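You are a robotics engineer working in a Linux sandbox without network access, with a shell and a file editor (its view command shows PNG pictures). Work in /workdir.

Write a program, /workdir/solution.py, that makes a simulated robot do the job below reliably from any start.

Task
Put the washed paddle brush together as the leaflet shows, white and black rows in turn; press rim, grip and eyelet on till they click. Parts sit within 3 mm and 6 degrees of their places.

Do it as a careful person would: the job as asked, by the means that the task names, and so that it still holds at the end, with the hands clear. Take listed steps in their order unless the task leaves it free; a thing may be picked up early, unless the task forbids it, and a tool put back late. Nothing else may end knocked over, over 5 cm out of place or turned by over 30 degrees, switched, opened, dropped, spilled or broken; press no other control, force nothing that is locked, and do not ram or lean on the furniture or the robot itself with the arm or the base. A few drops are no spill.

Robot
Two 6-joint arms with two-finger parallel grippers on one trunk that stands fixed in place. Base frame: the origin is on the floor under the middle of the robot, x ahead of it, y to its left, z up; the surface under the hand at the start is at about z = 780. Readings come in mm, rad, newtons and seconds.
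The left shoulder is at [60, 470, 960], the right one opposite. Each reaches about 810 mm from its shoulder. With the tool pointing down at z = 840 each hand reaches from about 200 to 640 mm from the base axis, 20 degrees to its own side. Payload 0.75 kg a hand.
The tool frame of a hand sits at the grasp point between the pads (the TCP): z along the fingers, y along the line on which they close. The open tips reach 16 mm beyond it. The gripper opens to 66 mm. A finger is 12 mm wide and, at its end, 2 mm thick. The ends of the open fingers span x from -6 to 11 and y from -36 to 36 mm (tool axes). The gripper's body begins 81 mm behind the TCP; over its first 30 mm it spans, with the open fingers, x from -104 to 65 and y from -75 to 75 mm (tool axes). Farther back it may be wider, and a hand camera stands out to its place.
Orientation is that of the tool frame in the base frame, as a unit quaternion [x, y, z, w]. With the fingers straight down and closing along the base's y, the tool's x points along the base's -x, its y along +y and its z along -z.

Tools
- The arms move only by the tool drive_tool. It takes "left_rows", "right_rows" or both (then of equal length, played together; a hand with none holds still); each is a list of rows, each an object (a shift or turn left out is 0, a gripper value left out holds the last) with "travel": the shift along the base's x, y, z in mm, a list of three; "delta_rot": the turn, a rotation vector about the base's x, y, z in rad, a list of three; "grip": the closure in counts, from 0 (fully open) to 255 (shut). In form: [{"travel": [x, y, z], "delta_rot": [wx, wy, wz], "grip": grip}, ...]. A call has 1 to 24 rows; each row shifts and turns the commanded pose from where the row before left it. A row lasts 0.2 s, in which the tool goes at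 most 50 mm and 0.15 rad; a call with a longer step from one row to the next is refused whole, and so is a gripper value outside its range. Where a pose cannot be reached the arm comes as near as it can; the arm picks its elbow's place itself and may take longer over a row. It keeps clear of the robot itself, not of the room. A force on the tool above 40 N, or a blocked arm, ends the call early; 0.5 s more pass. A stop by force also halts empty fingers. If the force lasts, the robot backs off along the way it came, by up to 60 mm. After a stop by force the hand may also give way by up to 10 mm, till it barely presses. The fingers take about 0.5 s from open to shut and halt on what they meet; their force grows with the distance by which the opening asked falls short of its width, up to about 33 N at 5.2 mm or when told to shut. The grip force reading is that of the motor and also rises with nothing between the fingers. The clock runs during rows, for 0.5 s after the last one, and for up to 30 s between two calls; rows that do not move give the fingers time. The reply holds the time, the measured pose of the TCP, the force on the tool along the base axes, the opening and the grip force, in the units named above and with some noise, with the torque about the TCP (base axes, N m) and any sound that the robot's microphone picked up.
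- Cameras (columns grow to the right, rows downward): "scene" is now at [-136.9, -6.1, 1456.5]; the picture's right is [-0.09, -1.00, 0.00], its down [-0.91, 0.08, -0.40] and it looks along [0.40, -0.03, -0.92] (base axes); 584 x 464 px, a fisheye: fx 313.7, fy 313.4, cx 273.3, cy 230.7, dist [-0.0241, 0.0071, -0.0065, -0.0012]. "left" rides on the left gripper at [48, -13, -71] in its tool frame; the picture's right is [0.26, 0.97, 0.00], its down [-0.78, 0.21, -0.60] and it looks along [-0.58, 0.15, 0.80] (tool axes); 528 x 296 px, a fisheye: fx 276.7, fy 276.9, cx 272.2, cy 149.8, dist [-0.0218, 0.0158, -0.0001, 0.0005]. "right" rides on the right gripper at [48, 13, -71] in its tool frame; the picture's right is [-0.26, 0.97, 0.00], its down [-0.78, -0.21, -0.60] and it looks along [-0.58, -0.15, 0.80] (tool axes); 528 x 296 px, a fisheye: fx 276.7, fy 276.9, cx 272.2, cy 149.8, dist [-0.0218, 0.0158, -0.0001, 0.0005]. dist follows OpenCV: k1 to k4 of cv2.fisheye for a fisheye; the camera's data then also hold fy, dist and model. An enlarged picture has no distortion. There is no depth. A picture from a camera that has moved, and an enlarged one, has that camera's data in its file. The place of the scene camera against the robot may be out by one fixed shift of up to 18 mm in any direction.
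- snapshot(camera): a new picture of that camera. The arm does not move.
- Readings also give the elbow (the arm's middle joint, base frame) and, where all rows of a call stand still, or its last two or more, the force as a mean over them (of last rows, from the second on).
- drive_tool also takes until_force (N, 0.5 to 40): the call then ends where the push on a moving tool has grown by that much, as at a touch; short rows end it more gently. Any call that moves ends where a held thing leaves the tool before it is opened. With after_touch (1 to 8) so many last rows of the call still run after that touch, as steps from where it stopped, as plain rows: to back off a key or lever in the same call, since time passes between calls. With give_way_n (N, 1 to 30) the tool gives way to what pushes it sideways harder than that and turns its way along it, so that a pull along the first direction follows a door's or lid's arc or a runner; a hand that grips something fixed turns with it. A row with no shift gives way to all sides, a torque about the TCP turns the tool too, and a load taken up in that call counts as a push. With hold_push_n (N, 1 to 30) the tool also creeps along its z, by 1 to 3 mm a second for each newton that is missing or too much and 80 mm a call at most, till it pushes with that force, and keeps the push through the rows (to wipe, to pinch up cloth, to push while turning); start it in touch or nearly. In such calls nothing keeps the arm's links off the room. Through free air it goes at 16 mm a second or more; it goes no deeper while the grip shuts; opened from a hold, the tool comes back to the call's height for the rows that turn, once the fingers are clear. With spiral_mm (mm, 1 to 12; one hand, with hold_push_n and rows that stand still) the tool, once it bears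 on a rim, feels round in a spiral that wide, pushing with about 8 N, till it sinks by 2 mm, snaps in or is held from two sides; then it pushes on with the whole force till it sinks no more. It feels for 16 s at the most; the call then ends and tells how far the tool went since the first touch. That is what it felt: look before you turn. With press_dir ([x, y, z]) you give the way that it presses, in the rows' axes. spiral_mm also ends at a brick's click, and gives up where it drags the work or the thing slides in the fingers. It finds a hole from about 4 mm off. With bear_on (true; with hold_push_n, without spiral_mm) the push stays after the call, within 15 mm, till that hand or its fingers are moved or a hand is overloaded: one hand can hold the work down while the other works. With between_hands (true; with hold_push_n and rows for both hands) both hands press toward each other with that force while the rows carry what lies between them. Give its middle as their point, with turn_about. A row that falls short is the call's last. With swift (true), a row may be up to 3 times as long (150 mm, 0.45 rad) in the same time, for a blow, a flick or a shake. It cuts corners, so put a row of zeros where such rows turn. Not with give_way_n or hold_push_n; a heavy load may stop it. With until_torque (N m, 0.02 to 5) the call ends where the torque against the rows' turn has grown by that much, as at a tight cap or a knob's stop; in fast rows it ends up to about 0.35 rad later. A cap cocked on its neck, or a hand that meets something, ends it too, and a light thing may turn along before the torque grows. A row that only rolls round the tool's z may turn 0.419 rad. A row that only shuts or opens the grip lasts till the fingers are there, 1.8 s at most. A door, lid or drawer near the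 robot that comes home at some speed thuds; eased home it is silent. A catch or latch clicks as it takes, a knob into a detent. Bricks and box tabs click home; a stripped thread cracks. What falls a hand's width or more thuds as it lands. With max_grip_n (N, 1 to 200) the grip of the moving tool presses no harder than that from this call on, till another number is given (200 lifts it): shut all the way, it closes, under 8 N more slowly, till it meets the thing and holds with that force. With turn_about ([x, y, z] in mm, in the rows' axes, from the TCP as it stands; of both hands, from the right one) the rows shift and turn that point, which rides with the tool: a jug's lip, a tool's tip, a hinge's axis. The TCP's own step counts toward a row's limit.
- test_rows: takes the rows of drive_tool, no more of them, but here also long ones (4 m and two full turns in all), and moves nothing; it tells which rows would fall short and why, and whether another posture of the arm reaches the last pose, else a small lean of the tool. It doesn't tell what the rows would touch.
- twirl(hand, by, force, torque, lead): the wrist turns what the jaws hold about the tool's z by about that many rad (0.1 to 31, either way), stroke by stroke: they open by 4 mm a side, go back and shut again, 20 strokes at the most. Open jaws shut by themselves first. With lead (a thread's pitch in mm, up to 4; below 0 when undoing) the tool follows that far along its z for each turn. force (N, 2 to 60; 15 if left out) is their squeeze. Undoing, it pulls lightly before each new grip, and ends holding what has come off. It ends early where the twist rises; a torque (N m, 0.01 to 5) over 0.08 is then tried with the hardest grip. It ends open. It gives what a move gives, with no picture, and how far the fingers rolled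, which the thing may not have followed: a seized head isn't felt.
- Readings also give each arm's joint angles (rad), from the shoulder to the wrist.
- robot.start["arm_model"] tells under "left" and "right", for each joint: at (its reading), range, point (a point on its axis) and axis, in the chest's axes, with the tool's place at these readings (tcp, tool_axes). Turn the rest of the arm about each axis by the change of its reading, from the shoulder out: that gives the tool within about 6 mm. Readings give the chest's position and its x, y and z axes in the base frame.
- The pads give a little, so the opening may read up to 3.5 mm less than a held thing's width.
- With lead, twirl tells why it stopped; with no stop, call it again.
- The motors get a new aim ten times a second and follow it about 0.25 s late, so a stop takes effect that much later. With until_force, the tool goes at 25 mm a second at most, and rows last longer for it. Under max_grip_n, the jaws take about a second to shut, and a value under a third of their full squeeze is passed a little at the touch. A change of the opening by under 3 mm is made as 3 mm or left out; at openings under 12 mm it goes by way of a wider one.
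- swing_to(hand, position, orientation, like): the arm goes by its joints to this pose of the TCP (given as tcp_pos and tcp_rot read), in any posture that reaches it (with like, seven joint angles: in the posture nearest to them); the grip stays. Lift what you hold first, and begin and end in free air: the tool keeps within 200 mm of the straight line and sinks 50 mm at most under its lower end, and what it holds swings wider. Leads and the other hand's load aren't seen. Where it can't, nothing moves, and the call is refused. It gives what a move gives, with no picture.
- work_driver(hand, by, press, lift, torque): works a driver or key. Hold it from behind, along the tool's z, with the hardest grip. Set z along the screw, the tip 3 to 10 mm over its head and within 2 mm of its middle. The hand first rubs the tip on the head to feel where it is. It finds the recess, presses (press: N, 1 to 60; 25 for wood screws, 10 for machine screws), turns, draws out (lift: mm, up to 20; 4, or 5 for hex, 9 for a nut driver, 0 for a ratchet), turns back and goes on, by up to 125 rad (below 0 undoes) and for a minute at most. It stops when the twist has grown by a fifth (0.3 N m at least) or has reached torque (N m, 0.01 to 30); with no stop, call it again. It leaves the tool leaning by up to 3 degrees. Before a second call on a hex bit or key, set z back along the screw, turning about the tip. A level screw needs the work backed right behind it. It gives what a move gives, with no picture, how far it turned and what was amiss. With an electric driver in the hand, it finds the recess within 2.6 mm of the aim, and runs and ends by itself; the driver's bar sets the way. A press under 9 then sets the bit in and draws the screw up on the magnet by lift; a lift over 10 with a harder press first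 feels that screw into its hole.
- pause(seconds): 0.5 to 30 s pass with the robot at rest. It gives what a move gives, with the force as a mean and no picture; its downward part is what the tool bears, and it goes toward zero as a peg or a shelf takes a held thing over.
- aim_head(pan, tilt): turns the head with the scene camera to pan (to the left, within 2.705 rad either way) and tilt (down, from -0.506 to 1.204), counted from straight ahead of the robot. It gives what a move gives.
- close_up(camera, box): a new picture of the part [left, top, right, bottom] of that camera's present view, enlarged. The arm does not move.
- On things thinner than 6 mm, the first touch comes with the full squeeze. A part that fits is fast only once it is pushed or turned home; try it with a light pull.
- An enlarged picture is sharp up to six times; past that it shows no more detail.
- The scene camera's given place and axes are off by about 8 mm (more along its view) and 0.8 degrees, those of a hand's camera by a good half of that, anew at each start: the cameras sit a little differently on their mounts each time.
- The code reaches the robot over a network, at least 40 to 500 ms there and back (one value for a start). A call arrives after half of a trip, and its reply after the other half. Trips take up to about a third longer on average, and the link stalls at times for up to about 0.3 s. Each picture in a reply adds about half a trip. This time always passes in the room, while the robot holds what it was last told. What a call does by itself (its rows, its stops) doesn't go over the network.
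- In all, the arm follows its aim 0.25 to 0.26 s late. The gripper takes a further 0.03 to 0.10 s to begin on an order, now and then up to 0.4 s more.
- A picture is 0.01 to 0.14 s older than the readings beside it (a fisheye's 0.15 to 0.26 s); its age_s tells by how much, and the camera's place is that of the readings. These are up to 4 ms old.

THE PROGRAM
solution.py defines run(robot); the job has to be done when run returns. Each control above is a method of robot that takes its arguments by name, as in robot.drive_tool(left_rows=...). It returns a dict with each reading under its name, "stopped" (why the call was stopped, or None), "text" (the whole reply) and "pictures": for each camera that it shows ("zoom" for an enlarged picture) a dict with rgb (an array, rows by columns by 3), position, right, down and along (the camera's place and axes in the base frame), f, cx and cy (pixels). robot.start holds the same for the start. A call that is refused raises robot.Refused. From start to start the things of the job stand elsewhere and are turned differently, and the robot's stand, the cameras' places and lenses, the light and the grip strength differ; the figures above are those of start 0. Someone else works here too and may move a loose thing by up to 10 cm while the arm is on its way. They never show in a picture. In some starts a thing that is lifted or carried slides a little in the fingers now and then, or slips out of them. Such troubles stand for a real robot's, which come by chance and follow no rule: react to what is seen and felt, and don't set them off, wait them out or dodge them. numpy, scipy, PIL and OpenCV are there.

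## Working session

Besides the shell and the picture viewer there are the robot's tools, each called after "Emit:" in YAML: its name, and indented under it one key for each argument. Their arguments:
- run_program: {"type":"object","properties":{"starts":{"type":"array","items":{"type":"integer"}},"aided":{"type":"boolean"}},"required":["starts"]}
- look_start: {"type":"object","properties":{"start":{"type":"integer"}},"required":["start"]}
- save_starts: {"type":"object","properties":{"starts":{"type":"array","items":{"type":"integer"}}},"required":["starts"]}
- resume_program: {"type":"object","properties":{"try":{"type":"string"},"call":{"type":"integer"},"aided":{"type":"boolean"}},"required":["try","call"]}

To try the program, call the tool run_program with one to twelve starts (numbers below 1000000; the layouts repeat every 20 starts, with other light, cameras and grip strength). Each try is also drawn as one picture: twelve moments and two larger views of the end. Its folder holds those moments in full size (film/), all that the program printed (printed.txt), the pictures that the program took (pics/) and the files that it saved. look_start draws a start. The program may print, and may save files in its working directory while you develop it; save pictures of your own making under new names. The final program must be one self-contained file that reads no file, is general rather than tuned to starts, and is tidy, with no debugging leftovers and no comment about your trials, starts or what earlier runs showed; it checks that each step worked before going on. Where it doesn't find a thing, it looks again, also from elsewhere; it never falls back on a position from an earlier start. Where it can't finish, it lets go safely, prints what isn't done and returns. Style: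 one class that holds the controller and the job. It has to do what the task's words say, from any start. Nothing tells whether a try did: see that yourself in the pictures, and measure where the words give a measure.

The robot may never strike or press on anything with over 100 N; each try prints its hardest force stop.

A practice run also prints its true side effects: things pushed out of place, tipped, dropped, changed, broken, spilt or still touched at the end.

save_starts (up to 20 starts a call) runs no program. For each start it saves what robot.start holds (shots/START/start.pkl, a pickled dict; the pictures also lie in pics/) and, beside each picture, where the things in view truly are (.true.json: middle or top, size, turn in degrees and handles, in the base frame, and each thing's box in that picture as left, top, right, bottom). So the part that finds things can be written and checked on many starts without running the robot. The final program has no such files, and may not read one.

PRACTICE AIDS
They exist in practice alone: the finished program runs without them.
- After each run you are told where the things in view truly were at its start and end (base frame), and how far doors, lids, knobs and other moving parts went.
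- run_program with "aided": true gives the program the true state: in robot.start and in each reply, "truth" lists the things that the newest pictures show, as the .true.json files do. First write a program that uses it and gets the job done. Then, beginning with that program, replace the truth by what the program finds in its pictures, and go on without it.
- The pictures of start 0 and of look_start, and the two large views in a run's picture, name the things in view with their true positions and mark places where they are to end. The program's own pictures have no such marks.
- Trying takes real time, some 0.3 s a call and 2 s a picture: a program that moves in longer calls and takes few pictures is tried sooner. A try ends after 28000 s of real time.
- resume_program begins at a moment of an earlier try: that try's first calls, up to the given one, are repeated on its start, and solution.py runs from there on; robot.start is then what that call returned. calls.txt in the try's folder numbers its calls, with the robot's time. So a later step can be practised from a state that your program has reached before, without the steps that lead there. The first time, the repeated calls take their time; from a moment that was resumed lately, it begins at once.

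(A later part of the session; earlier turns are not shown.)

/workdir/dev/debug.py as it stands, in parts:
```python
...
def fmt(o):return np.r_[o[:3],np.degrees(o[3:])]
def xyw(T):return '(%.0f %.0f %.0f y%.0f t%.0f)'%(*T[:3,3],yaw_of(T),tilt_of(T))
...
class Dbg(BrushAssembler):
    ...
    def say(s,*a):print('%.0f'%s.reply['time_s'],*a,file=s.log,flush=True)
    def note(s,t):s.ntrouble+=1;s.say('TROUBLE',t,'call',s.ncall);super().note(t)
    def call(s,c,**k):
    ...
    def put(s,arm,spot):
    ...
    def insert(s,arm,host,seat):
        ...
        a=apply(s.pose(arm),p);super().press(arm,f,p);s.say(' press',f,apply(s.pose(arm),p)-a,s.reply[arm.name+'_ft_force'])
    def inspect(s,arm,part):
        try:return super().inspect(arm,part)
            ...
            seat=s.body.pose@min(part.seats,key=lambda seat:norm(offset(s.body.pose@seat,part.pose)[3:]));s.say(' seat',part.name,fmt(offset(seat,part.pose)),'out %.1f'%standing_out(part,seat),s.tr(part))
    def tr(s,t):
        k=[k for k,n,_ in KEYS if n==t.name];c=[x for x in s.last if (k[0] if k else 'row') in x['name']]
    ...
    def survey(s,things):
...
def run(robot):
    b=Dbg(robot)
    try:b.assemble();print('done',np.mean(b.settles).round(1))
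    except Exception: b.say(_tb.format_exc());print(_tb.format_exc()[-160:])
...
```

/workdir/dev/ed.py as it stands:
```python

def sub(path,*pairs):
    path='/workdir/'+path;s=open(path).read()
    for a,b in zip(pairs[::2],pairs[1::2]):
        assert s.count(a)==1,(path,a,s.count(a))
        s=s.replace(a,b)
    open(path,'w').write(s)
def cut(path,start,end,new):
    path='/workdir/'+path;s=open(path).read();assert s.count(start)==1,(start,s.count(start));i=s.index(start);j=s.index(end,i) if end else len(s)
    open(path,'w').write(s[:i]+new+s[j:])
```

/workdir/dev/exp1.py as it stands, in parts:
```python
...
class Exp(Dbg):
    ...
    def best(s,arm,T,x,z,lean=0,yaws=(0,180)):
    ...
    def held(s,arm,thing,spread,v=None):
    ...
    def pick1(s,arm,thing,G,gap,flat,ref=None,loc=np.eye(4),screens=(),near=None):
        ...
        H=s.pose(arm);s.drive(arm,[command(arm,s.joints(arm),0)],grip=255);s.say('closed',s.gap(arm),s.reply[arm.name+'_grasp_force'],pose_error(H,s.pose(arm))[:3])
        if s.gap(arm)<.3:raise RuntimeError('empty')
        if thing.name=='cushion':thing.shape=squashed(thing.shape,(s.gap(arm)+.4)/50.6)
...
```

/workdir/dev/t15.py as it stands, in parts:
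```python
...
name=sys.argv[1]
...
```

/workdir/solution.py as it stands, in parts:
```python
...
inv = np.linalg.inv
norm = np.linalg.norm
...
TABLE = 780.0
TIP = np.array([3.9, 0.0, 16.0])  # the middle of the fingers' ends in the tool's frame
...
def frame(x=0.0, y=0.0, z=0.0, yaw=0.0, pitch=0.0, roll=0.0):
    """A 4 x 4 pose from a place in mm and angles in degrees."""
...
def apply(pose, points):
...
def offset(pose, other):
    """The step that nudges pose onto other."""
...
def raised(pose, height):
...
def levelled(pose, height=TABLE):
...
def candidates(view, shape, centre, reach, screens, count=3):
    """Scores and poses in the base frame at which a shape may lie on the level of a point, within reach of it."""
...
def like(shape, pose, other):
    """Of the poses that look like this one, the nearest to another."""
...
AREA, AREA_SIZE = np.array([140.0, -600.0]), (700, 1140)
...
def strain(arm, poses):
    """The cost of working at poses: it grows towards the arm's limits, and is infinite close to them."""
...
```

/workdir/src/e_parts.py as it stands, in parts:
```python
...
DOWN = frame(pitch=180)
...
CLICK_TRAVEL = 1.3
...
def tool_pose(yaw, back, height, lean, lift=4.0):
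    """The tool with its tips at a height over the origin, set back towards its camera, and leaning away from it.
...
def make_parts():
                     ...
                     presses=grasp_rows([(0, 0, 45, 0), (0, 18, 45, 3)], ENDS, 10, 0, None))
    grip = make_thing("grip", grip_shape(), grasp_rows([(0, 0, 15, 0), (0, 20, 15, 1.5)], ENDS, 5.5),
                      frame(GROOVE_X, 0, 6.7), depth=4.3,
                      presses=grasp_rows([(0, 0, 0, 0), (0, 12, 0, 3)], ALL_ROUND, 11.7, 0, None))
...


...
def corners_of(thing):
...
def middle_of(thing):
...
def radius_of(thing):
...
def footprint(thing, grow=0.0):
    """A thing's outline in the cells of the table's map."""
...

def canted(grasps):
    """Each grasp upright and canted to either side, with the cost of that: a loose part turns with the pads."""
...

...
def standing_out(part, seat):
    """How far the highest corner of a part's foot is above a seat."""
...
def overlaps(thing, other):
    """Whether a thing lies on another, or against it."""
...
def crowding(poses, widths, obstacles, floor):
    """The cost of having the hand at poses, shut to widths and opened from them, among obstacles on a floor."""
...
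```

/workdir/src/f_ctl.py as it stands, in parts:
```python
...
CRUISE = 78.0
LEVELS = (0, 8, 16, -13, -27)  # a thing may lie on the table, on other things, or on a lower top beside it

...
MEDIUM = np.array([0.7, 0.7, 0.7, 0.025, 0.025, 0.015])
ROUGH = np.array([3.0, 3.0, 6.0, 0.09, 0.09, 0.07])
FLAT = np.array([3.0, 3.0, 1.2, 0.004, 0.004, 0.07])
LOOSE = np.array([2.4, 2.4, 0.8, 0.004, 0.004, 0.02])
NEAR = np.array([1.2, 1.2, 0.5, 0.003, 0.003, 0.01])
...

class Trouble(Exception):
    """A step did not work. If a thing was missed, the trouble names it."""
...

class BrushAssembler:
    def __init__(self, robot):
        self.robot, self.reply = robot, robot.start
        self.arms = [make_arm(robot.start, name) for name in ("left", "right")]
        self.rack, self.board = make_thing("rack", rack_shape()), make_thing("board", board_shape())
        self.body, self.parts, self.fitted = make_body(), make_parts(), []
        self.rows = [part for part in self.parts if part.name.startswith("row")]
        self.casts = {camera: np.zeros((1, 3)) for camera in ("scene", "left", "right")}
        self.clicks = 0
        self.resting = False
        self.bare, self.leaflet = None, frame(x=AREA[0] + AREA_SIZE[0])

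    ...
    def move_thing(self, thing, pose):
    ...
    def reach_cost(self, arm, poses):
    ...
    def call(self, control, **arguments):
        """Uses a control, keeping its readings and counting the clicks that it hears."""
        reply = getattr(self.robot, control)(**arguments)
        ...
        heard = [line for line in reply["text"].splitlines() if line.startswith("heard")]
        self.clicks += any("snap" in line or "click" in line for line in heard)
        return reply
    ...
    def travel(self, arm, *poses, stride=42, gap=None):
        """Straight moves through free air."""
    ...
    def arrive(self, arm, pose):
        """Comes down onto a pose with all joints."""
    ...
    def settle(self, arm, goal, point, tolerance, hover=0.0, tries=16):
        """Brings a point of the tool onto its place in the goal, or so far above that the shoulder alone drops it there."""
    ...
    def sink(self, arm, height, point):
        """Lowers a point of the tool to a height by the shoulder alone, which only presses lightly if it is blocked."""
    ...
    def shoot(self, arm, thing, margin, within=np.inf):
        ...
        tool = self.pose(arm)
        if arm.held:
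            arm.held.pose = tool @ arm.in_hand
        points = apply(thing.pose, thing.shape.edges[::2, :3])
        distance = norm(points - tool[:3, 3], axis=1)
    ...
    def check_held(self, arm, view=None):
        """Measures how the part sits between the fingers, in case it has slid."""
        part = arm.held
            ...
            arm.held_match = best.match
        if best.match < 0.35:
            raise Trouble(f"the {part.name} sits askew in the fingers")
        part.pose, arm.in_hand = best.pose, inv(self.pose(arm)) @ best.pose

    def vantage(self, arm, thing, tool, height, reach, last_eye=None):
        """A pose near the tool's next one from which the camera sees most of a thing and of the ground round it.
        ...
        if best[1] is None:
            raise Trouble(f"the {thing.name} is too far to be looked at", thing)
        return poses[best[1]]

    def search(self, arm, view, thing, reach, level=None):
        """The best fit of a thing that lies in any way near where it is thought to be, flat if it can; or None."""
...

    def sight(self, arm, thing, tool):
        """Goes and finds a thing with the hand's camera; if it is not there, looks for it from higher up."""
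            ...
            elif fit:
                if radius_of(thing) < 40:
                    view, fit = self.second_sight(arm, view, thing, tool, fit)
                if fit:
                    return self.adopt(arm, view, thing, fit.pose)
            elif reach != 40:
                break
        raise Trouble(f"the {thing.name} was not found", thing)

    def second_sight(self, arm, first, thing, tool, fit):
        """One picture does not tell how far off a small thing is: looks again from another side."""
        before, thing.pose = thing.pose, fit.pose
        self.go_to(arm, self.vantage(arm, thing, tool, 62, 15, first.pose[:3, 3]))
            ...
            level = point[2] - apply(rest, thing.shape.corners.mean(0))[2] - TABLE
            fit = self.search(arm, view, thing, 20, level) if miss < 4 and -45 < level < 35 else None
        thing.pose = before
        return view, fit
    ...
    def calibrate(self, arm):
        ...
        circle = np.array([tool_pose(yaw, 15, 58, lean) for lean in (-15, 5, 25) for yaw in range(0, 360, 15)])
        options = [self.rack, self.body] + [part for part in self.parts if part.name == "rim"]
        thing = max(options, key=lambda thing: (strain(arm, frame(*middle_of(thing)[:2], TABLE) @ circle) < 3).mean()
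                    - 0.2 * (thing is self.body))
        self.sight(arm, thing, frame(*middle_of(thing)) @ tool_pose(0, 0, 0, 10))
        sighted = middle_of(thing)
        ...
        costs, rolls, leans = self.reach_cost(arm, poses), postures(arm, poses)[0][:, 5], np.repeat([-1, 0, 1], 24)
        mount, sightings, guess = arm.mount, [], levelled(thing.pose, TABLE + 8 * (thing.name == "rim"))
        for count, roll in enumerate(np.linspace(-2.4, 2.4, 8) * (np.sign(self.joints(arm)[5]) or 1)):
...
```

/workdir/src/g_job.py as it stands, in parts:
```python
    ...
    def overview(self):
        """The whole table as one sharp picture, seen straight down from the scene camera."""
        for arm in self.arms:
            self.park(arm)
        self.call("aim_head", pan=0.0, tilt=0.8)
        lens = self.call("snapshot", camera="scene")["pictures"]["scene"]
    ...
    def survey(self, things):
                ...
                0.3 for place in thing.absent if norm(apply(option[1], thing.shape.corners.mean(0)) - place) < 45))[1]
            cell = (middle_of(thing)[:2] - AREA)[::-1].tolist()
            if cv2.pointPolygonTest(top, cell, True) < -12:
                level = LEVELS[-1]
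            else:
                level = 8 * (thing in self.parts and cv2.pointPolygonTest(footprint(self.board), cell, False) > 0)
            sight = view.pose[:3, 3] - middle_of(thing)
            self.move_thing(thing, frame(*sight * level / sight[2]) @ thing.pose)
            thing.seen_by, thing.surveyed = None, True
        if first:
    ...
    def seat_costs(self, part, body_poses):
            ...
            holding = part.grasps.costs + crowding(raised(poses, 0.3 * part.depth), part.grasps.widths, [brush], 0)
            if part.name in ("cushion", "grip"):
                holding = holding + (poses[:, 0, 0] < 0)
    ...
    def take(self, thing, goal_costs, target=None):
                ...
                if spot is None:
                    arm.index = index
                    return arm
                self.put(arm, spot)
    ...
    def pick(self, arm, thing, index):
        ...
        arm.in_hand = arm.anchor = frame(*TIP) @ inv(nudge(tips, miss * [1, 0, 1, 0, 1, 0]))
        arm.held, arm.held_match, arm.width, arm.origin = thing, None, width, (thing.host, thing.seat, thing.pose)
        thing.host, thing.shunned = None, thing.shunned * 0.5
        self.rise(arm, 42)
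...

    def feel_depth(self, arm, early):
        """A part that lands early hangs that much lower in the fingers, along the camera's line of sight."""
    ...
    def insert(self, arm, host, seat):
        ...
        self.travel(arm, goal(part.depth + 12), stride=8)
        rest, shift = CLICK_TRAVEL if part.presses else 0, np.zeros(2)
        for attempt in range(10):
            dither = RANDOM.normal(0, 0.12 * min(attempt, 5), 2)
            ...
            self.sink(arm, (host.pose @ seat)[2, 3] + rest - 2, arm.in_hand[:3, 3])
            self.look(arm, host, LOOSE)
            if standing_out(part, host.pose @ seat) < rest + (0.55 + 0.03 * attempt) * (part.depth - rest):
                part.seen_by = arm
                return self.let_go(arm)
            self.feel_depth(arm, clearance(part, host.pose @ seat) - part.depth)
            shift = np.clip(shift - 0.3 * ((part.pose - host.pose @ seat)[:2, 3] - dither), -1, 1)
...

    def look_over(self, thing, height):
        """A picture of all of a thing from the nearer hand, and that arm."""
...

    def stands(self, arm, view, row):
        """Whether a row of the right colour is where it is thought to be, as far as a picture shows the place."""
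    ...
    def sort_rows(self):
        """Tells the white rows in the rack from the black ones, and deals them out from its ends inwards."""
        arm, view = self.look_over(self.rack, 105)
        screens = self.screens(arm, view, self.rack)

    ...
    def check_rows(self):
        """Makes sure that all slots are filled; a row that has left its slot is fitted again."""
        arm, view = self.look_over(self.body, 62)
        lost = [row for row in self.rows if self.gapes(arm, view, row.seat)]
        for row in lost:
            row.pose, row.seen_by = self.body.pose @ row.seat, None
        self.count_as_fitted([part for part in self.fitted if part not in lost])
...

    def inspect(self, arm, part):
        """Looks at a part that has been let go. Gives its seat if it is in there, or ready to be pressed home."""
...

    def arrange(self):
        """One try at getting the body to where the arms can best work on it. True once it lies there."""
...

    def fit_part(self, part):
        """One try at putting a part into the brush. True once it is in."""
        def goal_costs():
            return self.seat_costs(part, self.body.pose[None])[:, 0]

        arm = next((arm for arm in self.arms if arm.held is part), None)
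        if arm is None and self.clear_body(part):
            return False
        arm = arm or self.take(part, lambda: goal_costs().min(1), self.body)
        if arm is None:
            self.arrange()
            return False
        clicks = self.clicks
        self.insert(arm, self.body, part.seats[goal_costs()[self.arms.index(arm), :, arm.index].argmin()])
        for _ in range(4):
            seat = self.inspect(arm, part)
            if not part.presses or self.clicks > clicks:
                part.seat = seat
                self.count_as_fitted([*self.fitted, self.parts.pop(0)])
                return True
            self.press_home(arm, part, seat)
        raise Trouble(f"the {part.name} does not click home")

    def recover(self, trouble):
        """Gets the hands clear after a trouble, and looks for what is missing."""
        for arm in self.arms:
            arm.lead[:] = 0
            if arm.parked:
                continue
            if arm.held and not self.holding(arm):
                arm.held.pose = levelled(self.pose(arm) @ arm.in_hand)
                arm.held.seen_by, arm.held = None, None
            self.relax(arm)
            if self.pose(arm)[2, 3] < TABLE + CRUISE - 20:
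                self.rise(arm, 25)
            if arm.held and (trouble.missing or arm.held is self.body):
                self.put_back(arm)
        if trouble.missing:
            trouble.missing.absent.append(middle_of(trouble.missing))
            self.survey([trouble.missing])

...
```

```bash
cd /workdir; cp -r src dev/src_028; grep -h '   !' runs/02[678]_start*/log.txt | awk '{print $3,$4,$5,$6,$7}' | sort | uniq -c | cut -c1-100
cat > dev/e30.py <<'EOF'
import sys;sys.path.insert(0,'/workdir/dev')
from ed import *
F,G='src/f_ctl.py','src/g_job.py'
cut(F,'class Trouble(Exception):','class BrushAssembler','')
sub(F,'''class BrushAssembler:
    def __init__(self, robot):
        self.robot, self.reply = robot, robot.start
''','''class BrushAssembler:
    """Works the arms and does the job. A step that does not work raises a RuntimeError, and is tried anew."""

    def __init__(self, robot):
        self.robot, self.reply = robot, robot.start
        self.troubles = (RuntimeError, ValueError, cv2.error, robot.Refused)
''','''        self.rows = [part for part in self.parts if part.name.startswith("row")]
''','''        self.cushion, *self.rows, self.rim, self.grip, self.eyelet = self.parts
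''','''        self.clicks = 0
        self.resting = False
''','''        self.clicked, self.resting, self.missing = False, False, None
''','''and counting the clicks that it hears."""''','''and listening for a click."""''',
'''        self.clicks += any(''','''        self.clicked |= any(''',
'''        if arm.held:
            self.check_held(arm, view)
''','''        if arm.held and not self.check_held(arm, view):
            raise Trouble(f"the {arm.held.name} sits askew in the fingers")
''','''in case it has slid."""''','''in case it has slid. False if that cannot be made out."""''',
'''        if best.match < 0.35:
            raise Trouble(f"the {part.name} sits askew in the fingers")
        part.pose, arm.in_hand = best.pose, inv(self.pose(arm)) @ best.pose
''','''        if best.match < 0.35:
            return False
        part.pose, arm.in_hand = best.pose, inv(self.pose(arm)) @ best.pose
        return True
''','''            raise Trouble(f"the {thing.name} is too far to be looked at", thing)
''','''            self.missing = thing
            raise Trouble(f"the {thing.name} is too far to be looked at")
''','''        raise Trouble(f"the {thing.name} was not found", thing)
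''','''        self.missing = thing
        raise Trouble(f"the {thing.name} was not found")
''','''                if radius_of(thing) < 40:
                    view, fit = self.second_sight(arm, view, thing, tool, fit)
''','''                if radius_of(thing) < 40:
                    flat = self.lay_flat(arm, view, thing, fit)
                    view, fit = (view, flat) if flat else self.second_sight(arm, view, thing, tool, fit)
''','''        options = [self.rack, self.body] + [part for part in self.parts if part.name == "rim"]
        thing = max(options, key=lambda thing: (strain(arm, frame(*middle_of(thing)[:2], TABLE) @ circle) < 3).mean()
                    - 0.2 * (thing is self.body))
''','''        thing = max((self.rack, self.body, self.rim), key=lambda thing: (
            strain(arm, frame(*middle_of(thing)[:2], TABLE) @ circle) < 3).mean() - 0.2 * (thing is self.body))
''','8 * (thing.name == "rim"))','BOARD * (thing is self.rim))',
'LEVELS = (0, 8, 16, -13, -27)','BOARD = 8\nLEVELS = (0, BOARD, 16, -13, -27)')
cut(F,'    def search(self','    def sight(self','''    def best_fit(self, arm, view, thing, tries):
        """The best fit that can be the thing, from tries of a bonus, a spread and a pose; or None."""
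        fits = [(bonus, self.fit(arm, view, thing, spread, like(thing.shape, pose, thing.pose)))
                for bonus, spread, pose in tries]
        taken = ([self.body.pose @ row.seat for row in self.rows if row in self.fitted]
                 + [part.pose for part in self.parts if part.host or part is self.grip]) if thing in self.rows else []
        fits = [(bonus + fit.match, fit) for bonus, fit in fits
                if fit.match > thing.sure - 0.07 and fit.share > 0.15 and fit.tint > -0.1
                and all(norm(offset(pose, fit.pose)[:3] / [35, 9, 12]) > 1 for pose in taken)]
        return max(fits, key=lambda option: option[0], default=(0, None))[1]

    def guesses(self, arm, view, thing, reach, level):
        centre = np.r_[middle_of(thing)[:2], TABLE + level]
        return candidates(view, thing.shape, centre, reach, self.screens(arm, view, thing))

    def search(self, arm, view, thing, reach, level=None):
        """The best fit of a thing that lies in any way near where it is thought to be, flat if it can; or None."""
        found = [self.guesses(arm, view, thing, reach, height) for height in (LEVELS if level is None else [level])]
        free = ROUGH if level is None else np.r_[FLAT[:3], ROUGH[3:]]
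        tries = [(0, free, pose) for _, pose in sorted(sum(found, []), key=lambda option: -option[0])[:3]]
        if arm.calibrated:
            tries += [(0.2 if thing in (self.body, self.rack) else 0.04, FLAT, pose) for _, pose in found[0][:2]]
        return self.best_fit(arm, view, thing, tries)

''')
sub(F,'''    def second_sight(self, arm, first, thing, tool, fit):
        """One picture does not tell how far off a small thing is: looks again from another side."""
''','''    def ground(self, thing):
        """The level on which a thing must lie flat, the table's or the board's. None if it may lie otherwise."""
        outline = footprint(thing, 5)
        under = [other.name for other in self.things
                 if other is not thing and cv2.intersectConvexConvex(outline, footprint(other))[0] > 0]
        if under == ["board"] and inset(footprint(self.board), thing) > 8:
            return BOARD
        cells = cv2.fillConvexPoly(np.zeros_like(self.bare), outline, 1)
        return 0 if not under and (cells & self.bare).sum() > 0.6 * cells.sum() else None

    def lay_flat(self, arm, view, thing, fit):
        """One picture does not tell how far off a small thing is: fits it anew on its ground, if that is plain."""
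        before, thing.pose = thing.pose, fit.pose
        thing.pose = on_level(thing, view.pose[:3, 3], BOARD / 2)
        level = self.ground(thing)
        found = [] if level is None else self.guesses(arm, view, thing, 15, level)
        flat = self.best_fit(arm, view, thing, [(0, FLAT, pose) for _, pose in found])
        thing.pose = before
        return flat

    def second_sight(self, arm, first, thing, tool, fit):
        """Finds how far off a small thing is by a look from another side."""
''','''            fit = self.search(arm, view, thing, 20, level) if miss < 4 and -45 < level < 35 else None
''','''            level = 0 if -10 < level < 0 else level
            fit = self.search(arm, view, thing, 20, level) if miss < 4 and -45 < level < 35 else None
''')
sub('src/e_parts.py','''def canted(grasps):''','''def inset(outline, thing):
    """How far inside an outline on the table's map the middle of a thing is."""
    return cv2.pointPolygonTest(outline, (middle_of(thing)[:2] - AREA)[::-1].tolist(), True)


def on_level(thing, eye, level):
    """The pose of a thing that is shifted along a line of sight till it rests at a level over the table."""
    sight = eye - middle_of(thing)
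    return frame(*sight * (TABLE + level - corners_of(thing)[:, 2].min()) / sight[2]) @ thing.pose


def canted(grasps):''','ENDS, 5.5),\n','ENDS, 6),\n')
sub(G,'''            cell = (middle_of(thing)[:2] - AREA)[::-1].tolist()
            if cv2.pointPolygonTest(top, cell, True) < -12:
                level = LEVELS[-1]
            else:
                level = 8 * (thing in self.parts and cv2.pointPolygonTest(footprint(self.board), cell, False) > 0)
            sight = view.pose[:3, 3] - middle_of(thing)
            self.move_thing(thing, frame(*sight * level / sight[2]) @ thing.pose)
''','''            on_board = thing in self.parts and inset(footprint(self.board), thing) > 0
            level = LEVELS[-1] if inset(top, thing) < -12 else BOARD * on_board
            self.move_thing(thing, on_level(thing, view.pose[:3, 3], level))
''','if part.name in ("cushion", "grip"):','if part in (self.cushion, self.grip):',
'''                    arm.index = index
''','',
'''        arm.held, arm.held_match, arm.width, arm.origin = thing, None, width, (thing.host, thing.seat, thing.pose)
''','''        arm.held, arm.held_match, arm.index, arm.width = thing, None, index, width
        arm.origin = thing.seat if thing.host else None
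''','''    def feel_depth(self''','''    def put_away(self, arm):
        """Tries once to return a row to the rack; sets anything else down on a good spot close by."""
        thing, seat, arm.origin = arm.held, arm.origin, None
        if seat is not None:
            return self.insert(arm, self.rack, seat)
        spots, costs = self.table_costs(thing)
        remoteness = 0.3 * self.reach_costs(frame(z=10) @ spots @ DOWN).min(0).clip(max=10)
        distance = norm(spots[:, :3, 3] - thing.pose[:3, 3], axis=1)
        self.put(arm, spots[np.argmin(costs[self.arms.index(arm), :, arm.index] + remoteness + distance / 200)])

    def feel_depth(self''','''            self.look(arm, host, LOOSE)
            if standing_out(part, host.pose @ seat) < rest + (0.55 + 0.03 * attempt) * (part.depth - rest):
                part.seen_by = arm
                return self.let_go(arm)
''','''            if not self.clicked:
                self.look(arm, host, LOOSE)
            allowed = rest + (0.55 + 0.03 * attempt) * (part.depth - rest)
            if self.clicked or standing_out(part, host.pose @ seat) < allowed:
                part.host, part.seat, part.seen_by = host, seat, arm
                return self.let_go(arm)
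''','''        rest, shift = CLICK_TRAVEL if part.presses else 0, np.zeros(2)
''','''        rest, shift, self.clicked = CLICK_TRAVEL if part.presses else 0, np.zeros(2), False
''')
cut(G,'    def look_over(self','    def stands(self','''    def look_over(self, arm, thing, height):
        """A picture of all of a thing."""
        tool = levelled(thing.pose) @ tool_pose(90, 0, 0, 25)
        if thing.seen_by is not arm:
            self.sight(arm, thing, tool)
        self.go_to(arm, self.vantage(arm, thing, tool, height, 10), 66)
        return self.look(arm, thing, LOOSE)

''')
sub(G,'''        arm, view = self.look_over(self.rack, 105)
''','''        arm = self.nearest_arm(self.rack)
        view = self.look_over(arm, self.rack, 105)
''','''        arm, view = self.look_over(self.body, 62)
''','''        arm = self.nearest_arm(self.body)
        view = self.look_over(arm, self.body, 62)
''','row.pose, row.seen_by = self.body.pose @ row.seat, None','row.pose, row.host, row.seen_by = self.body.pose @ row.seat, None, None')
cut(G,'    def inspect(self','    def arrange(self','''    def is_seated(self, arm, view, part):
        """Whether a picture shows a part in its seat, or ready to be pressed home there."""
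        prior = raised(self.body.pose @ part.seat, CLICK_TRAVEL if part.presses else 0)
        fit = self.fit(arm, view, part, np.array([1.2, 1.2, 1.0, 0.03, 0.03, 0.02]), prior)
        if fit.match < 0.45 or norm(offset(prior, fit.pose)[:2]) > 2.2 * part.slack:
            return False
        part.pose = fit.pose
        return standing_out(part, prior) < 0.6 * part.depth and not (
            part in self.rows and self.gapes(arm, view, part.seat))

    def inspect(self, arm, part):
        """Whether a part that has been let go is in its seat. In doubt it is looked at from another side."""
        if self.body.seen_by is arm and self.is_seated(arm, self.look(arm, self.body, LOOSE), part):
            return True
        self.body.seen_by = None
        return self.is_seated(arm, self.look_over(arm, self.body, 62), part)

    def press_home(self, arm, part):
        """Presses on a part with the fingertips, harder each time, till it clicks."""
        poses = self.body.pose @ part.seat @ part.presses.poses
        turned = norm(poses[:, :3, 0] - self.pose(arm)[:3, 0], axis=1)
        index = np.argmin(part.presses.costs + self.reach_cost(arm, poses) + turned
                          + crowding(poses, part.presses.widths, [self.body], TABLE))

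        def goal(height):
            return raised(self.body.pose @ part.seat @ part.presses.poses[index], CLICK_TRAVEL + height)

        self.travel(arm, goal(28), stride=20, gap=part.presses.widths[index])
        self.look(arm, self.body, NEAR)
        self.arrive(arm, goal(6))
        self.settle(arm, goal(0), TIP, MEDIUM * [0.8, 0.8, 2.5, 1, 1, 2], 5)
        self.sink(arm, apply(goal(-3), TIP)[2], TIP)
        for force in (14, 20, 26, 31):
            if not self.clicked:
                self.press(arm, force, TIP)
        self.relax(arm)
        self.rise(arm, 30)

    def secure(self, arm, part):
        """Checks a part that has been set in, and presses it home if it is one that clicks. True once it is home."""
        for _ in range(3 if part.presses else 0):
            if self.clicked or not self.inspect(arm, part):
                break
            self.press_home(arm, part)
        return self.clicked if part.presses else self.inspect(arm, part)

    def clear_body(self, spared=None):
        """Takes away one part that lies on the body or against it. False if there is none."""
        if self.body.seen_by is None:
            self.sight(self.nearest_arm(self.body), self.body, self.body.pose @ tool_pose(90, 0, 0, 10))
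        for part in self.parts:
            if part is not spared and not part.host and overlaps(part, self.body):
                costs = self.table_costs(part)[1].min(1, initial=np.inf)
                arm = self.take(part, lambda: costs)
                if arm:
                    self.put_away(arm)
                    return True
        return False

''')
cut(G,'    def fit_part(self',None,'''    def fit_part(self, part):
        """One try at putting a part into the brush. True once it is in."""
        def goal_costs():
            return self.seat_costs(part, self.body.pose[None])[:, 0]

        if part.host is not self.body:
            if self.clear_body(part):
                return False
            arm = self.take(part, lambda: goal_costs().min(1), self.body)
            if arm is None:
                part.seen_by = None
                self.arrange()
                return False
            self.insert(arm, self.body, part.seats[goal_costs()[self.arms.index(arm), :, arm.index].argmin()])
        if not self.secure(part.seen_by, part):
            part.host = part.seen_by = None
            raise Trouble(f"the {part.name} is not in its place")
        self.count_as_fitted([*self.fitted, self.parts.pop(0)])
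        return True

    def free_hands(self):
        """Takes the hands up from their work, and puts away what they hold."""
        for arm in self.arms:
            arm.lead[:] = 0
            if arm.parked:
                continue
            if arm.held and not self.holding(arm):
                arm.held.pose = levelled(self.pose(arm) @ arm.in_hand)
                arm.held.seen_by, arm.held = None, None
            self.relax(arm)
            if self.pose(arm)[2, 3] < TABLE + CRUISE - 20:
                self.rise(arm, 25)
            if arm.held:
                self.put_away(arm)

    def recover(self):
        """Gets ready for a new try after a trouble, and looks from the head for what is missing."""
        self.free_hands()
        if self.missing:
            thing, self.missing = self.missing, None
            thing.absent.append(middle_of(thing))
            self.survey([thing])

    def persist(self, step, tries):
        """Repeats a step till it says that it is done, recovering from what goes wrong."""
        trouble = None
        for _ in range(tries):
            try:
                if trouble:
                    self.recover()
                trouble = None
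                if step():
                    return
            except self.troubles as new:
                trouble = new
                self.note(new)
        raise trouble or Trouble("no way to go on was found")

    def note(self, trouble):
        print(f"{self.reply['time_s']:.0f} s: {trouble}")

    def park_both(self):
        for arm in self.arms:
            self.park(arm)

    def withdraw(self):
        self.missing = None
        self.free_hands()
        self.park_both()
        return True

    def assemble(self):
        self.park_both()
        for arm in self.arms:
            self.persist(lambda: self.find_fingers(arm), 3)
        self.survey([self.board, self.rack, self.body, self.cushion, self.rim, self.grip, self.eyelet])
        for arm in self.arms:
            self.persist(lambda: self.calibrate(arm), 4)
        self.persist(self.sort_rows, 4)
        self.persist(self.arrange, 8)
        checks = 3
        while self.parts:
            self.persist(lambda: self.fit_part(self.parts[0]), 12)
            if self.fitted == [self.cushion]:
                self.persist(self.arrange, 8)
            if checks and self.parts and self.parts[0] is self.rim:
                checks -= 1
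                self.persist(self.check_rows, 4)

    def work(self):
        try:
            self.assemble()
        except self.troubles as trouble:
            print(f"Giving up: {trouble}. Not fitted: {', '.join(part.name for part in self.parts)}.")
        else:
            print("The brush is put together; rim, grip and eyelet have clicked home.")
        try:
            self.persist(self.withdraw, 4)
        except self.troubles as trouble:
            print(f"The hands could not be taken clear: {trouble}.")
''')
sub(G,'''        for arm in self.arms:
            self.park(arm)
        self.call("aim_head"''','''        self.park_both()
        self.call("aim_head"''')
for p in (F,G):
    s=open('/workdir/'+p).read().replace('Trouble(','RuntimeError(');open('/workdir/'+p,'w').write(s)
D='dev/debug.py'
sub(D,"def note(s,t):s.ntrouble+=1;","def note(s,t):s.ntrouble+=1;type(t) is RuntimeError or s.say(_tb.format_exc());",
"try:b.assemble();print('done',","try:b.work();print('settle',")
cut(D,'    def inspect(s,arm,part):','    def tr(s,t)','''    def is_seated(s,arm,view,part):
        r=super().is_seated(arm,view,part);seat=s.body.pose@part.seat;s.say(' seat',part.name,r,fmt(offset(seat,part.pose)),'out %.1f'%standing_out(part,seat),s.tr(part));return r
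    def lay_flat(s,*a):
        f=super().lay_flat(*a);s.say(' flat',f and xyw(f.pose));return f
''')
EOF
python3 dev/e30.py && ./build.sh dev/debug.py && python3 -m pyflakes solution.py 2>&1 | head; grep -n "clicks\|Trouble" src/*.py
```

```text
     26 press None ['heard: snap'] 
      1 travel stopped in row 24
      1 travel stopped in row 4
python3.13: No module named pyflakes
src/g_job.py:354:        """Presses on a part with the fingertips, harder each time, till it clicks."""
src/g_job.py:375:        """Checks a part that has been set in, and presses it home if it is one that clicks. True once it is home."""
```

```bash
cd /workdir; python3 - <<'EOF'
import sys;sys.path.insert(0,'dev')
from ed import *
sub('src/g_job.py','''            if arm.parked:
                continue''','''            if arm.parked or arm.aim is None:
                continue''')
EOF
./build.sh dev/debug.py
```

```text
(no output)
```

Emit:
run_program:
  starts: [22,24,25,30,38,39]
  aided: true

```text
start 22: the program ran to its end; ended at 1609 s after 1308 calls; force stops 0; side effects: none; picture: runs/029_start22/film.png
truly, at the start (base frame, mm): paddle brush body middle [461.0, -112.0, 785.0], turned -98.0 degrees; pin row middle [323.0, 222.0, 803.0], turned -76.0 degrees; bristle row middle [349.0, 117.0, 802.0], turned -76.0 degrees; pin row middle [330.0, 196.0, 803.0], turned -76.0 degrees; bristle row middle [355.0, 91.0, 802.0], turned -76.0 degrees; pin row middle [336.0, 170.0, 803.0], turned -76.0 degrees; bristle row middle [362.0, 65.0, 802.0], turned -76.0 degrees; pin row middle [343.0, 144.0, 803.0], turned -76.0 degrees; slotted cushion middle [404.0, -150.0, 790.0], turned -4.0 degrees; brush rim middle [418.0, -335.0, 793.0], turned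 -90.0 degrees; handle grip middle [298.0, -155.0, 786.0], turned -179.0 degrees; hanging eyelet middle [535.0, -154.0, 788.0], turned 139.0 degrees; drying rack middle [343.0, 144.0, 788.0], turned -76.0 degrees; brush parts board middle [430.0, -335.0, 787.0], turned -90.0 degrees; brush leaflet middle [696.0, -145.0, 913.0], turned -92.0 degrees
truly, at the end (base frame, mm): paddle brush body middle [437.0, 54.0, 785.0], turned 79.0 degrees; pin row middle [442.0, 76.0, 799.0], turned -102.0 degrees; bristle row middle [444.0, 88.0, 798.0], turned -102.0 degrees; pin row middle [447.0, 101.0, 799.0], turned 78.0 degrees; bristle row middle [449.0, 114.0, 798.0], turned -102.0 degrees; pin row middle [452.0, 127.0, 799.0], turned -102.0 degrees; bristle row middle [455.0, 140.0, 798.0], turned -102.0 degrees; pin row middle [457.0, 152.0, 799.0], turned 78.0 degrees; slotted cushion middle [449.0, 114.0, 789.0], turned -102.0 degrees; brush rim middle [449.0, 114.0, 792.0], turned -102.0 degrees; handle grip middle [428.0, 9.0, 793.0], turned -101.0 degrees; hanging eyelet middle [418.0, -43.0, 789.0], turned 158.0 degrees; brush parts board middle [430.0, -335.0, 787.0], turned -90.0 degrees; drying rack middle [344.0, 144.0, 788.0], turned -77.0 degrees; tail comb middle [295.0, -720.0, 759.0], turned -82.0 degrees; sideboard top drawer middle [442.0, 302.0, 640.0], slid to 0.0 (shut 0.0, open 400.0)
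truly, parts that move: sideboard top drawer slides from 0 (shut) to 400 (open) mm: 0 at the start, 0 to 0 on the way, 0 at the end; sideboard right door turns from 0 (shut) to 88 (open) degrees: 0 at the start, 0 to 0 on the way, 0 at the end
715 s: the cushion does not go in
The brush is put together; rim, grip and eyelet have clicked home.
settle 2.9

start 24: the program ran to its end; ended at 1218 s after 793 calls; force stops 0; side effects: none; picture: runs/029_start24/film.png
truly, at the start (base frame, mm): paddle brush body middle [524.0, -64.0, 785.0], turned -78.0 degrees; pin row middle [394.0, 253.0, 803.0], turned -83.0 degrees; bristle row middle [407.0, 146.0, 802.0], turned -83.0 degrees; pin row middle [397.0, 226.0, 803.0], turned -83.0 degrees; bristle row middle [410.0, 119.0, 802.0], turned -83.0 degrees; pin row middle [400.0, 199.0, 803.0], turned -83.0 degrees; bristle row middle [413.0, 92.0, 802.0], turned -83.0 degrees; pin row middle [404.0, 172.0, 803.0], turned -83.0 degrees; slotted cushion middle [564.0, -363.0, 792.0], turned 44.0 degrees; brush rim middle [468.0, -285.0, 793.0], turned -90.0 degrees; handle grip middle [391.0, -147.0, 786.0], turned 128.0 degrees; hanging eyelet middle [562.0, -219.0, 796.0], turned -6.0 degrees; drying rack middle [404.0, 172.0, 788.0], turned -83.0 degrees; brush parts board middle [480.0, -285.0, 787.0], turned -90.0 degrees
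truly, at the end (base frame, mm): paddle brush body middle [424.0, -60.0, 785.0], turned 149.0 degrees; pin row middle [405.0, -49.0, 799.0], turned -32.0 degrees; bristle row middle [394.0, -42.0, 798.0], turned -32.0 degrees; pin row middle [383.0, -35.0, 799.0], turned 148.0 degrees; bristle row middle [371.0, -28.0, 798.0], turned -32.0 degrees; pin row middle [361.0, -21.0, 799.0], turned 148.0 degrees; bristle row middle [350.0, -14.0, 798.0], turned -32.0 degrees; pin row middle [339.0, -7.0, 799.0], turned 148.0 degrees; slotted cushion middle [372.0, -28.0, 789.0], turned -32.0 degrees; brush rim middle [372.0, -28.0, 792.0], turned 148.0 degrees; handle grip middle [463.0, -84.0, 793.0], turned 149.0 degrees; hanging eyelet middle [508.0, -111.0, 789.0], turned -11.0 degrees; brush parts board middle [480.0, -285.0, 787.0], turned -90.0 degrees; tail comb middle [345.0, -670.0, 759.0], turned -82.0 degrees; drying rack middle [403.0, 172.0, 788.0], turned -83.0 degrees; sideboard top drawer middle [492.0, 353.0, 640.0], slid to 0.0 (shut 0.0, open 400.0)
truly, parts that move: sideboard top drawer slides from 0 (shut) to 400 (open) mm: 0 at the start, 0 to 0 on the way, 0 at the end; sideboard right door turns from 0 (shut) to 88 (open) degrees: 0 at the start, 0 to 0 on the way, 0 at the end
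The brush is put together; rim, grip and eyelet have clicked home.
settle 2.2

start 25: the program ran to its end; ended at 998 s after 765 calls; force stops 0; side effects: none; picture: runs/029_start25/film.png
truly, at the start (base frame, mm): paddle brush body middle [467.0, -118.0, 785.0], turned -101.0 degrees; pin row middle [383.0, 224.0, 803.0], turned -85.0 degrees; bristle row middle [393.0, 117.0, 802.0], turned -85.0 degrees; pin row middle [385.0, 198.0, 803.0], turned -85.0 degrees; bristle row middle [396.0, 90.0, 802.0], turned -85.0 degrees; pin row middle [388.0, 171.0, 803.0], turned -85.0 degrees; bristle row middle [398.0, 63.0, 802.0], turned -85.0 degrees; pin row middle [391.0, 144.0, 803.0], turned -85.0 degrees; slotted cushion middle [421.0, -192.0, 792.0], turned 152.0 degrees; brush rim middle [413.0, -345.0, 793.0], turned -87.0 degrees; handle grip middle [384.0, -43.0, 786.0], turned 48.0 degrees; hanging eyelet middle [272.0, -405.0, 788.0], turned 124.0 degrees; drying rack middle [391.0, 144.0, 788.0], turned -85.0 degrees; brush parts board middle [425.0, -344.0, 787.0], turned -87.0 degrees
truly, at the end (base frame, mm): paddle brush body middle [312.0, 3.0, 785.0], turned -90.0 degrees; pin row middle [313.0, -19.0, 799.0], turned 90.0 degrees; bristle row middle [313.0, -32.0, 798.0], turned -90.0 degrees; pin row middle [313.0, -45.0, 799.0], turned -90.0 degrees; bristle row middle [313.0, -58.0, 798.0], turned -89.0 degrees; pin row middle [313.0, -71.0, 799.0], turned 90.0 degrees; bristle row middle [313.0, -84.0, 798.0], turned -89.0 degrees; pin row middle [313.0, -97.0, 799.0], turned -90.0 degrees; slotted cushion middle [313.0, -58.0, 789.0], turned -90.0 degrees; brush rim middle [313.0, -58.0, 792.0], turned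 -90.0 degrees; handle grip middle [312.0, 49.0, 793.0], turned 90.0 degrees; hanging eyelet middle [312.0, 102.0, 789.0], turned 27.0 degrees; brush parts board middle [425.0, -344.0, 787.0], turned -87.0 degrees; tail comb middle [295.0, -720.0, 759.0], turned -82.0 degrees; drying rack middle [392.0, 148.0, 788.0], turned -84.0 degrees; sideboard top drawer middle [442.0, 302.0, 640.0], slid to 0.0 (shut 0.0, open 400.0)
truly, parts that move: sideboard top drawer slides from 0 (shut) to 400 (open) mm: 0 at the start, 0 to 0 on the way, 0 at the end; sideboard right door turns from 0 (shut) to 88 (open) degrees: 0 at the start, 0 to 0 on the way, 0 at the end
The brush is put together; rim, grip and eyelet have clicked home.
settle 1.7

start 30: the program ran to its end; ended at 1260 s after 926 calls; force stops 0; side effects: none; picture: runs/029_start30/film.png
truly, at the start (base frame, mm): paddle brush body middle [503.0, 37.0, 785.0], turned -86.0 degrees; pin row middle [413.0, 316.0, 803.0], turned -93.0 degrees; bristle row middle [408.0, 208.0, 802.0], turned -93.0 degrees; pin row middle [412.0, 289.0, 803.0], turned -93.0 degrees; bristle row middle [407.0, 181.0, 802.0], turned -93.0 degrees; pin row middle [411.0, 262.0, 803.0], turned -93.0 degrees; bristle row middle [406.0, 154.0, 802.0], turned -93.0 degrees; pin row middle [409.0, 235.0, 803.0], turned -93.0 degrees; slotted cushion middle [561.0, -76.0, 790.0], turned -28.0 degrees; brush rim middle [468.0, -235.0, 793.0], turned -90.0 degrees; handle grip middle [378.0, -280.0, 794.0], turned -86.0 degrees; hanging eyelet middle [579.0, -414.0, 765.0], turned -24.0 degrees; brush parts board middle [480.0, -235.0, 787.0], turned -90.0 degrees; drying rack middle [409.0, 235.0, 788.0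], turned -93.0 degrees; brush leaflet middle [766.0, -79.0, 913.0], turned -93.0 degrees
truly, at the end (base frame, mm): paddle brush body middle [514.0, 273.0, 785.0], turned -94.0 degrees; pin row middle [513.0, 251.0, 799.0], turned 86.0 degrees; bristle row middle [512.0, 238.0, 798.0], turned 86.0 degrees; pin row middle [511.0, 225.0, 799.0], turned -94.0 degrees; bristle row middle [510.0, 212.0, 798.0], turned 86.0 degrees; pin row middle [509.0, 199.0, 799.0], turned 86.0 degrees; bristle row middle [508.0, 186.0, 798.0], turned 86.0 degrees; pin row middle [507.0, 173.0, 799.0], turned -94.0 degrees; slotted cushion middle [510.0, 212.0, 789.0], turned -94.0 degrees; brush rim middle [510.0, 212.0, 792.0], turned -94.0 degrees; handle grip middle [517.0, 319.0, 793.0], turned -94.0 degrees; hanging eyelet middle [520.0, 372.0, 789.0], turned -103.0 degrees; drying rack middle [409.0, 234.0, 788.0], turned -92.0 degrees; tail comb middle [345.0, -620.0, 759.0], turned -82.0 degrees; brush parts board middle [482.0, -236.0, 787.0], turned -90.0 degrees; sideboard top drawer middle [492.0, 402.0, 640.0], slid to 0.0 (shut 0.0, open 400.0)
truly, parts that move: sideboard top drawer slides from 0 (shut) to 400 (open) mm: 0 at the start, 0 to 0 on the way, 0 at the end; sideboard right door turns from 0 (shut) to 88 (open) degrees: 0 at the start, 0 to 0 on the way, 0 at the end
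954 s: the fingers did not close on the grip
The brush is put together; rim, grip and eyelet have clicked home.
settle 1.9

start 38: the program ran to its end; ended at 1283 s after 617 calls; force stops 0; side effects: none; picture: runs/029_start38/film.png
truly, at the start (base frame, mm): paddle brush body middle [527.0, -63.0, 785.0], turned -100.0 degrees; pin row middle [405.0, 215.0, 803.0], turned -95.0 degrees; bristle row middle [395.0, 107.0, 802.0], turned -95.0 degrees; pin row middle [402.0, 188.0, 803.0], turned -95.0 degrees; bristle row middle [393.0, 81.0, 802.0], turned -95.0 degrees; pin row middle [400.0, 161.0, 803.0], turned -95.0 degrees; bristle row middle [391.0, 54.0, 802.0], turned -95.0 degrees; pin row middle [398.0, 134.0, 803.0], turned -95.0 degrees; slotted cushion middle [546.0, -171.0, 791.0], turned 114.0 degrees; brush rim middle [468.0, -335.0, 793.0], turned -90.0 degrees; handle grip middle [321.0, -37.0, 786.0], turned -129.0 degrees; hanging eyelet middle [563.0, -348.0, 796.0], turned 140.0 degrees; drying rack middle [398.0, 134.0, 788.0], turned -95.0 degrees; hairbrush middle [674.0, 190.0, 796.0], turned 1.0 degrees; brush parts board middle [480.0, -335.0, 787.0], turned -90.0 degrees; sideboard top drawer middle [492.0, 303.0, 640.0], slid to 0.0 (shut 0.0, open 400.0)
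truly, at the end (base frame, mm): paddle brush body middle [482.0, 32.0, 785.0], turned -91.0 degrees; pin row middle [481.0, 11.0, 799.0], turned -91.0 degrees; bristle row middle [395.0, 108.0, 802.0], turned -95.0 degrees; pin row middle [481.0, -15.0, 799.0], turned -91.0 degrees; bristle row middle [393.0, 81.0, 802.0], turned -95.0 degrees; pin row middle [480.0, -41.0, 799.0], turned -91.0 degrees; bristle row middle [391.0, 54.0, 802.0], turned -95.0 degrees; pin row middle [400.0, -41.0, 791.0], turned 164.0 degrees; slotted cushion middle [481.0, -28.0, 789.0], turned -91.0 degrees; brush rim middle [468.0, -335.0, 793.0], turned -90.0 degrees; handle grip middle [321.0, -37.0, 786.0], turned -129.0 degrees; hanging eyelet middle [563.0, -348.0, 796.0], turned 140.0 degrees; brush leaflet middle [728.0, -152.0, 913.0], turned -87.0 degrees; brush parts board middle [480.0, -335.0, 787.0], turned -90.0 degrees; drying rack middle [397.0, 135.0, 788.0], turned -95.0 degrees; sideboard top drawer middle [492.0, 303.0, 640.0], slid to 0.0 (shut 0.0, open 400.0)
truly, parts that move: sideboard top drawer slides from 0 (shut) to 400 (open) mm: 0 at the start, 0 to 0 on the way, 0 at the end; sideboard right door turns from 0 (shut) to 88 (open) degrees: 0 at the start, 0 to 0 on the way, 0 at the end
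796 s: the row 7 was not found
853 s: the row 7 was not found
954 s: the row 7 was not found
1037 s: the row 7 was not found
1117 s: the row 7 was not found
1197 s: the row 7 was not found
1282 s: the row 7 was not found
 in call
    if s.ncall>1500 or s.ntrouble>6:raise SystemError('cut off')
                                    ^^^^^^^^^^^^^^^^^^^^^^^^^^^^
SystemError: cut off

start 39: the program ran to its end; ended at 1433 s after 1050 calls; force stops 0; side effects: none; picture: runs/029_start39/film.png
truly, at the start (base frame, mm): paddle brush body middle [590.0, -27.0, 785.0], turned -108.0 degrees; pin row middle [423.0, 263.0, 803.0], turned -87.0 degrees; bristle row middle [428.0, 155.0, 802.0], turned -87.0 degrees; pin row middle [424.0, 236.0, 803.0], turned -87.0 degrees; bristle row middle [430.0, 128.0, 802.0], turned -87.0 degrees; pin row middle [426.0, 209.0, 803.0], turned -87.0 degrees; bristle row middle [431.0, 101.0, 802.0], turned -87.0 degrees; pin row middle [427.0, 182.0, 803.0], turned -87.0 degrees; slotted cushion middle [602.0, -291.0, 793.0], turned -86.0 degrees; brush rim middle [512.0, -297.0, 793.0], turned -86.0 degrees; handle grip middle [558.0, -128.0, 793.0], turned -9.0 degrees; drying rack middle [427.0, 182.0, 788.0], turned -87.0 degrees; brush parts board middle [524.0, -296.0, 787.0], turned -86.0 degrees
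truly, at the end (base frame, mm): paddle brush body middle [477.0, 422.0, 785.0], turned 49.0 degrees; pin row middle [490.0, 439.0, 799.0], turned -131.0 degrees; bristle row middle [499.0, 449.0, 798.0], turned -131.0 degrees; pin row middle [508.0, 459.0, 799.0], turned -131.0 degrees; bristle row middle [516.0, 468.0, 798.0], turned -131.0 degrees; pin row middle [525.0, 478.0, 799.0], turned -131.0 degrees; bristle row middle [533.0, 488.0, 798.0], turned 49.0 degrees; pin row middle [542.0, 498.0, 799.0], turned -131.0 degrees; slotted cushion middle [516.0, 469.0, 789.0], turned 49.0 degrees; brush rim middle [516.0, 469.0, 792.0], turned 49.0 degrees; handle grip middle [447.0, 387.0, 793.0], turned 49.0 degrees; hanging eyelet middle [412.0, 347.0, 789.0], turned 22.0 degrees; brush parts board middle [524.0, -296.0, 787.0], turned -86.0 degrees; drying rack middle [427.0, 183.0, 788.0], turned -88.0 degrees; tail comb middle [395.0, -670.0, 759.0], turned -82.0 degrees; sideboard top drawer middle [542.0, 352.0, 640.0], slid to 0.0 (shut 0.0, open 400.0)
truly, parts that move: sideboard top drawer slides from 0 (shut) to 400 (open) mm: 0 at the start, 0 to 0 on the way, 0 at the end; sideboard right door turns from 0 (shut) to 88 (open) degrees: 0 at the start, 0 to 0 on the way, 0 at the end
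The brush is put together; rim, grip and eyelet have clicked home.
settle 2.9
```

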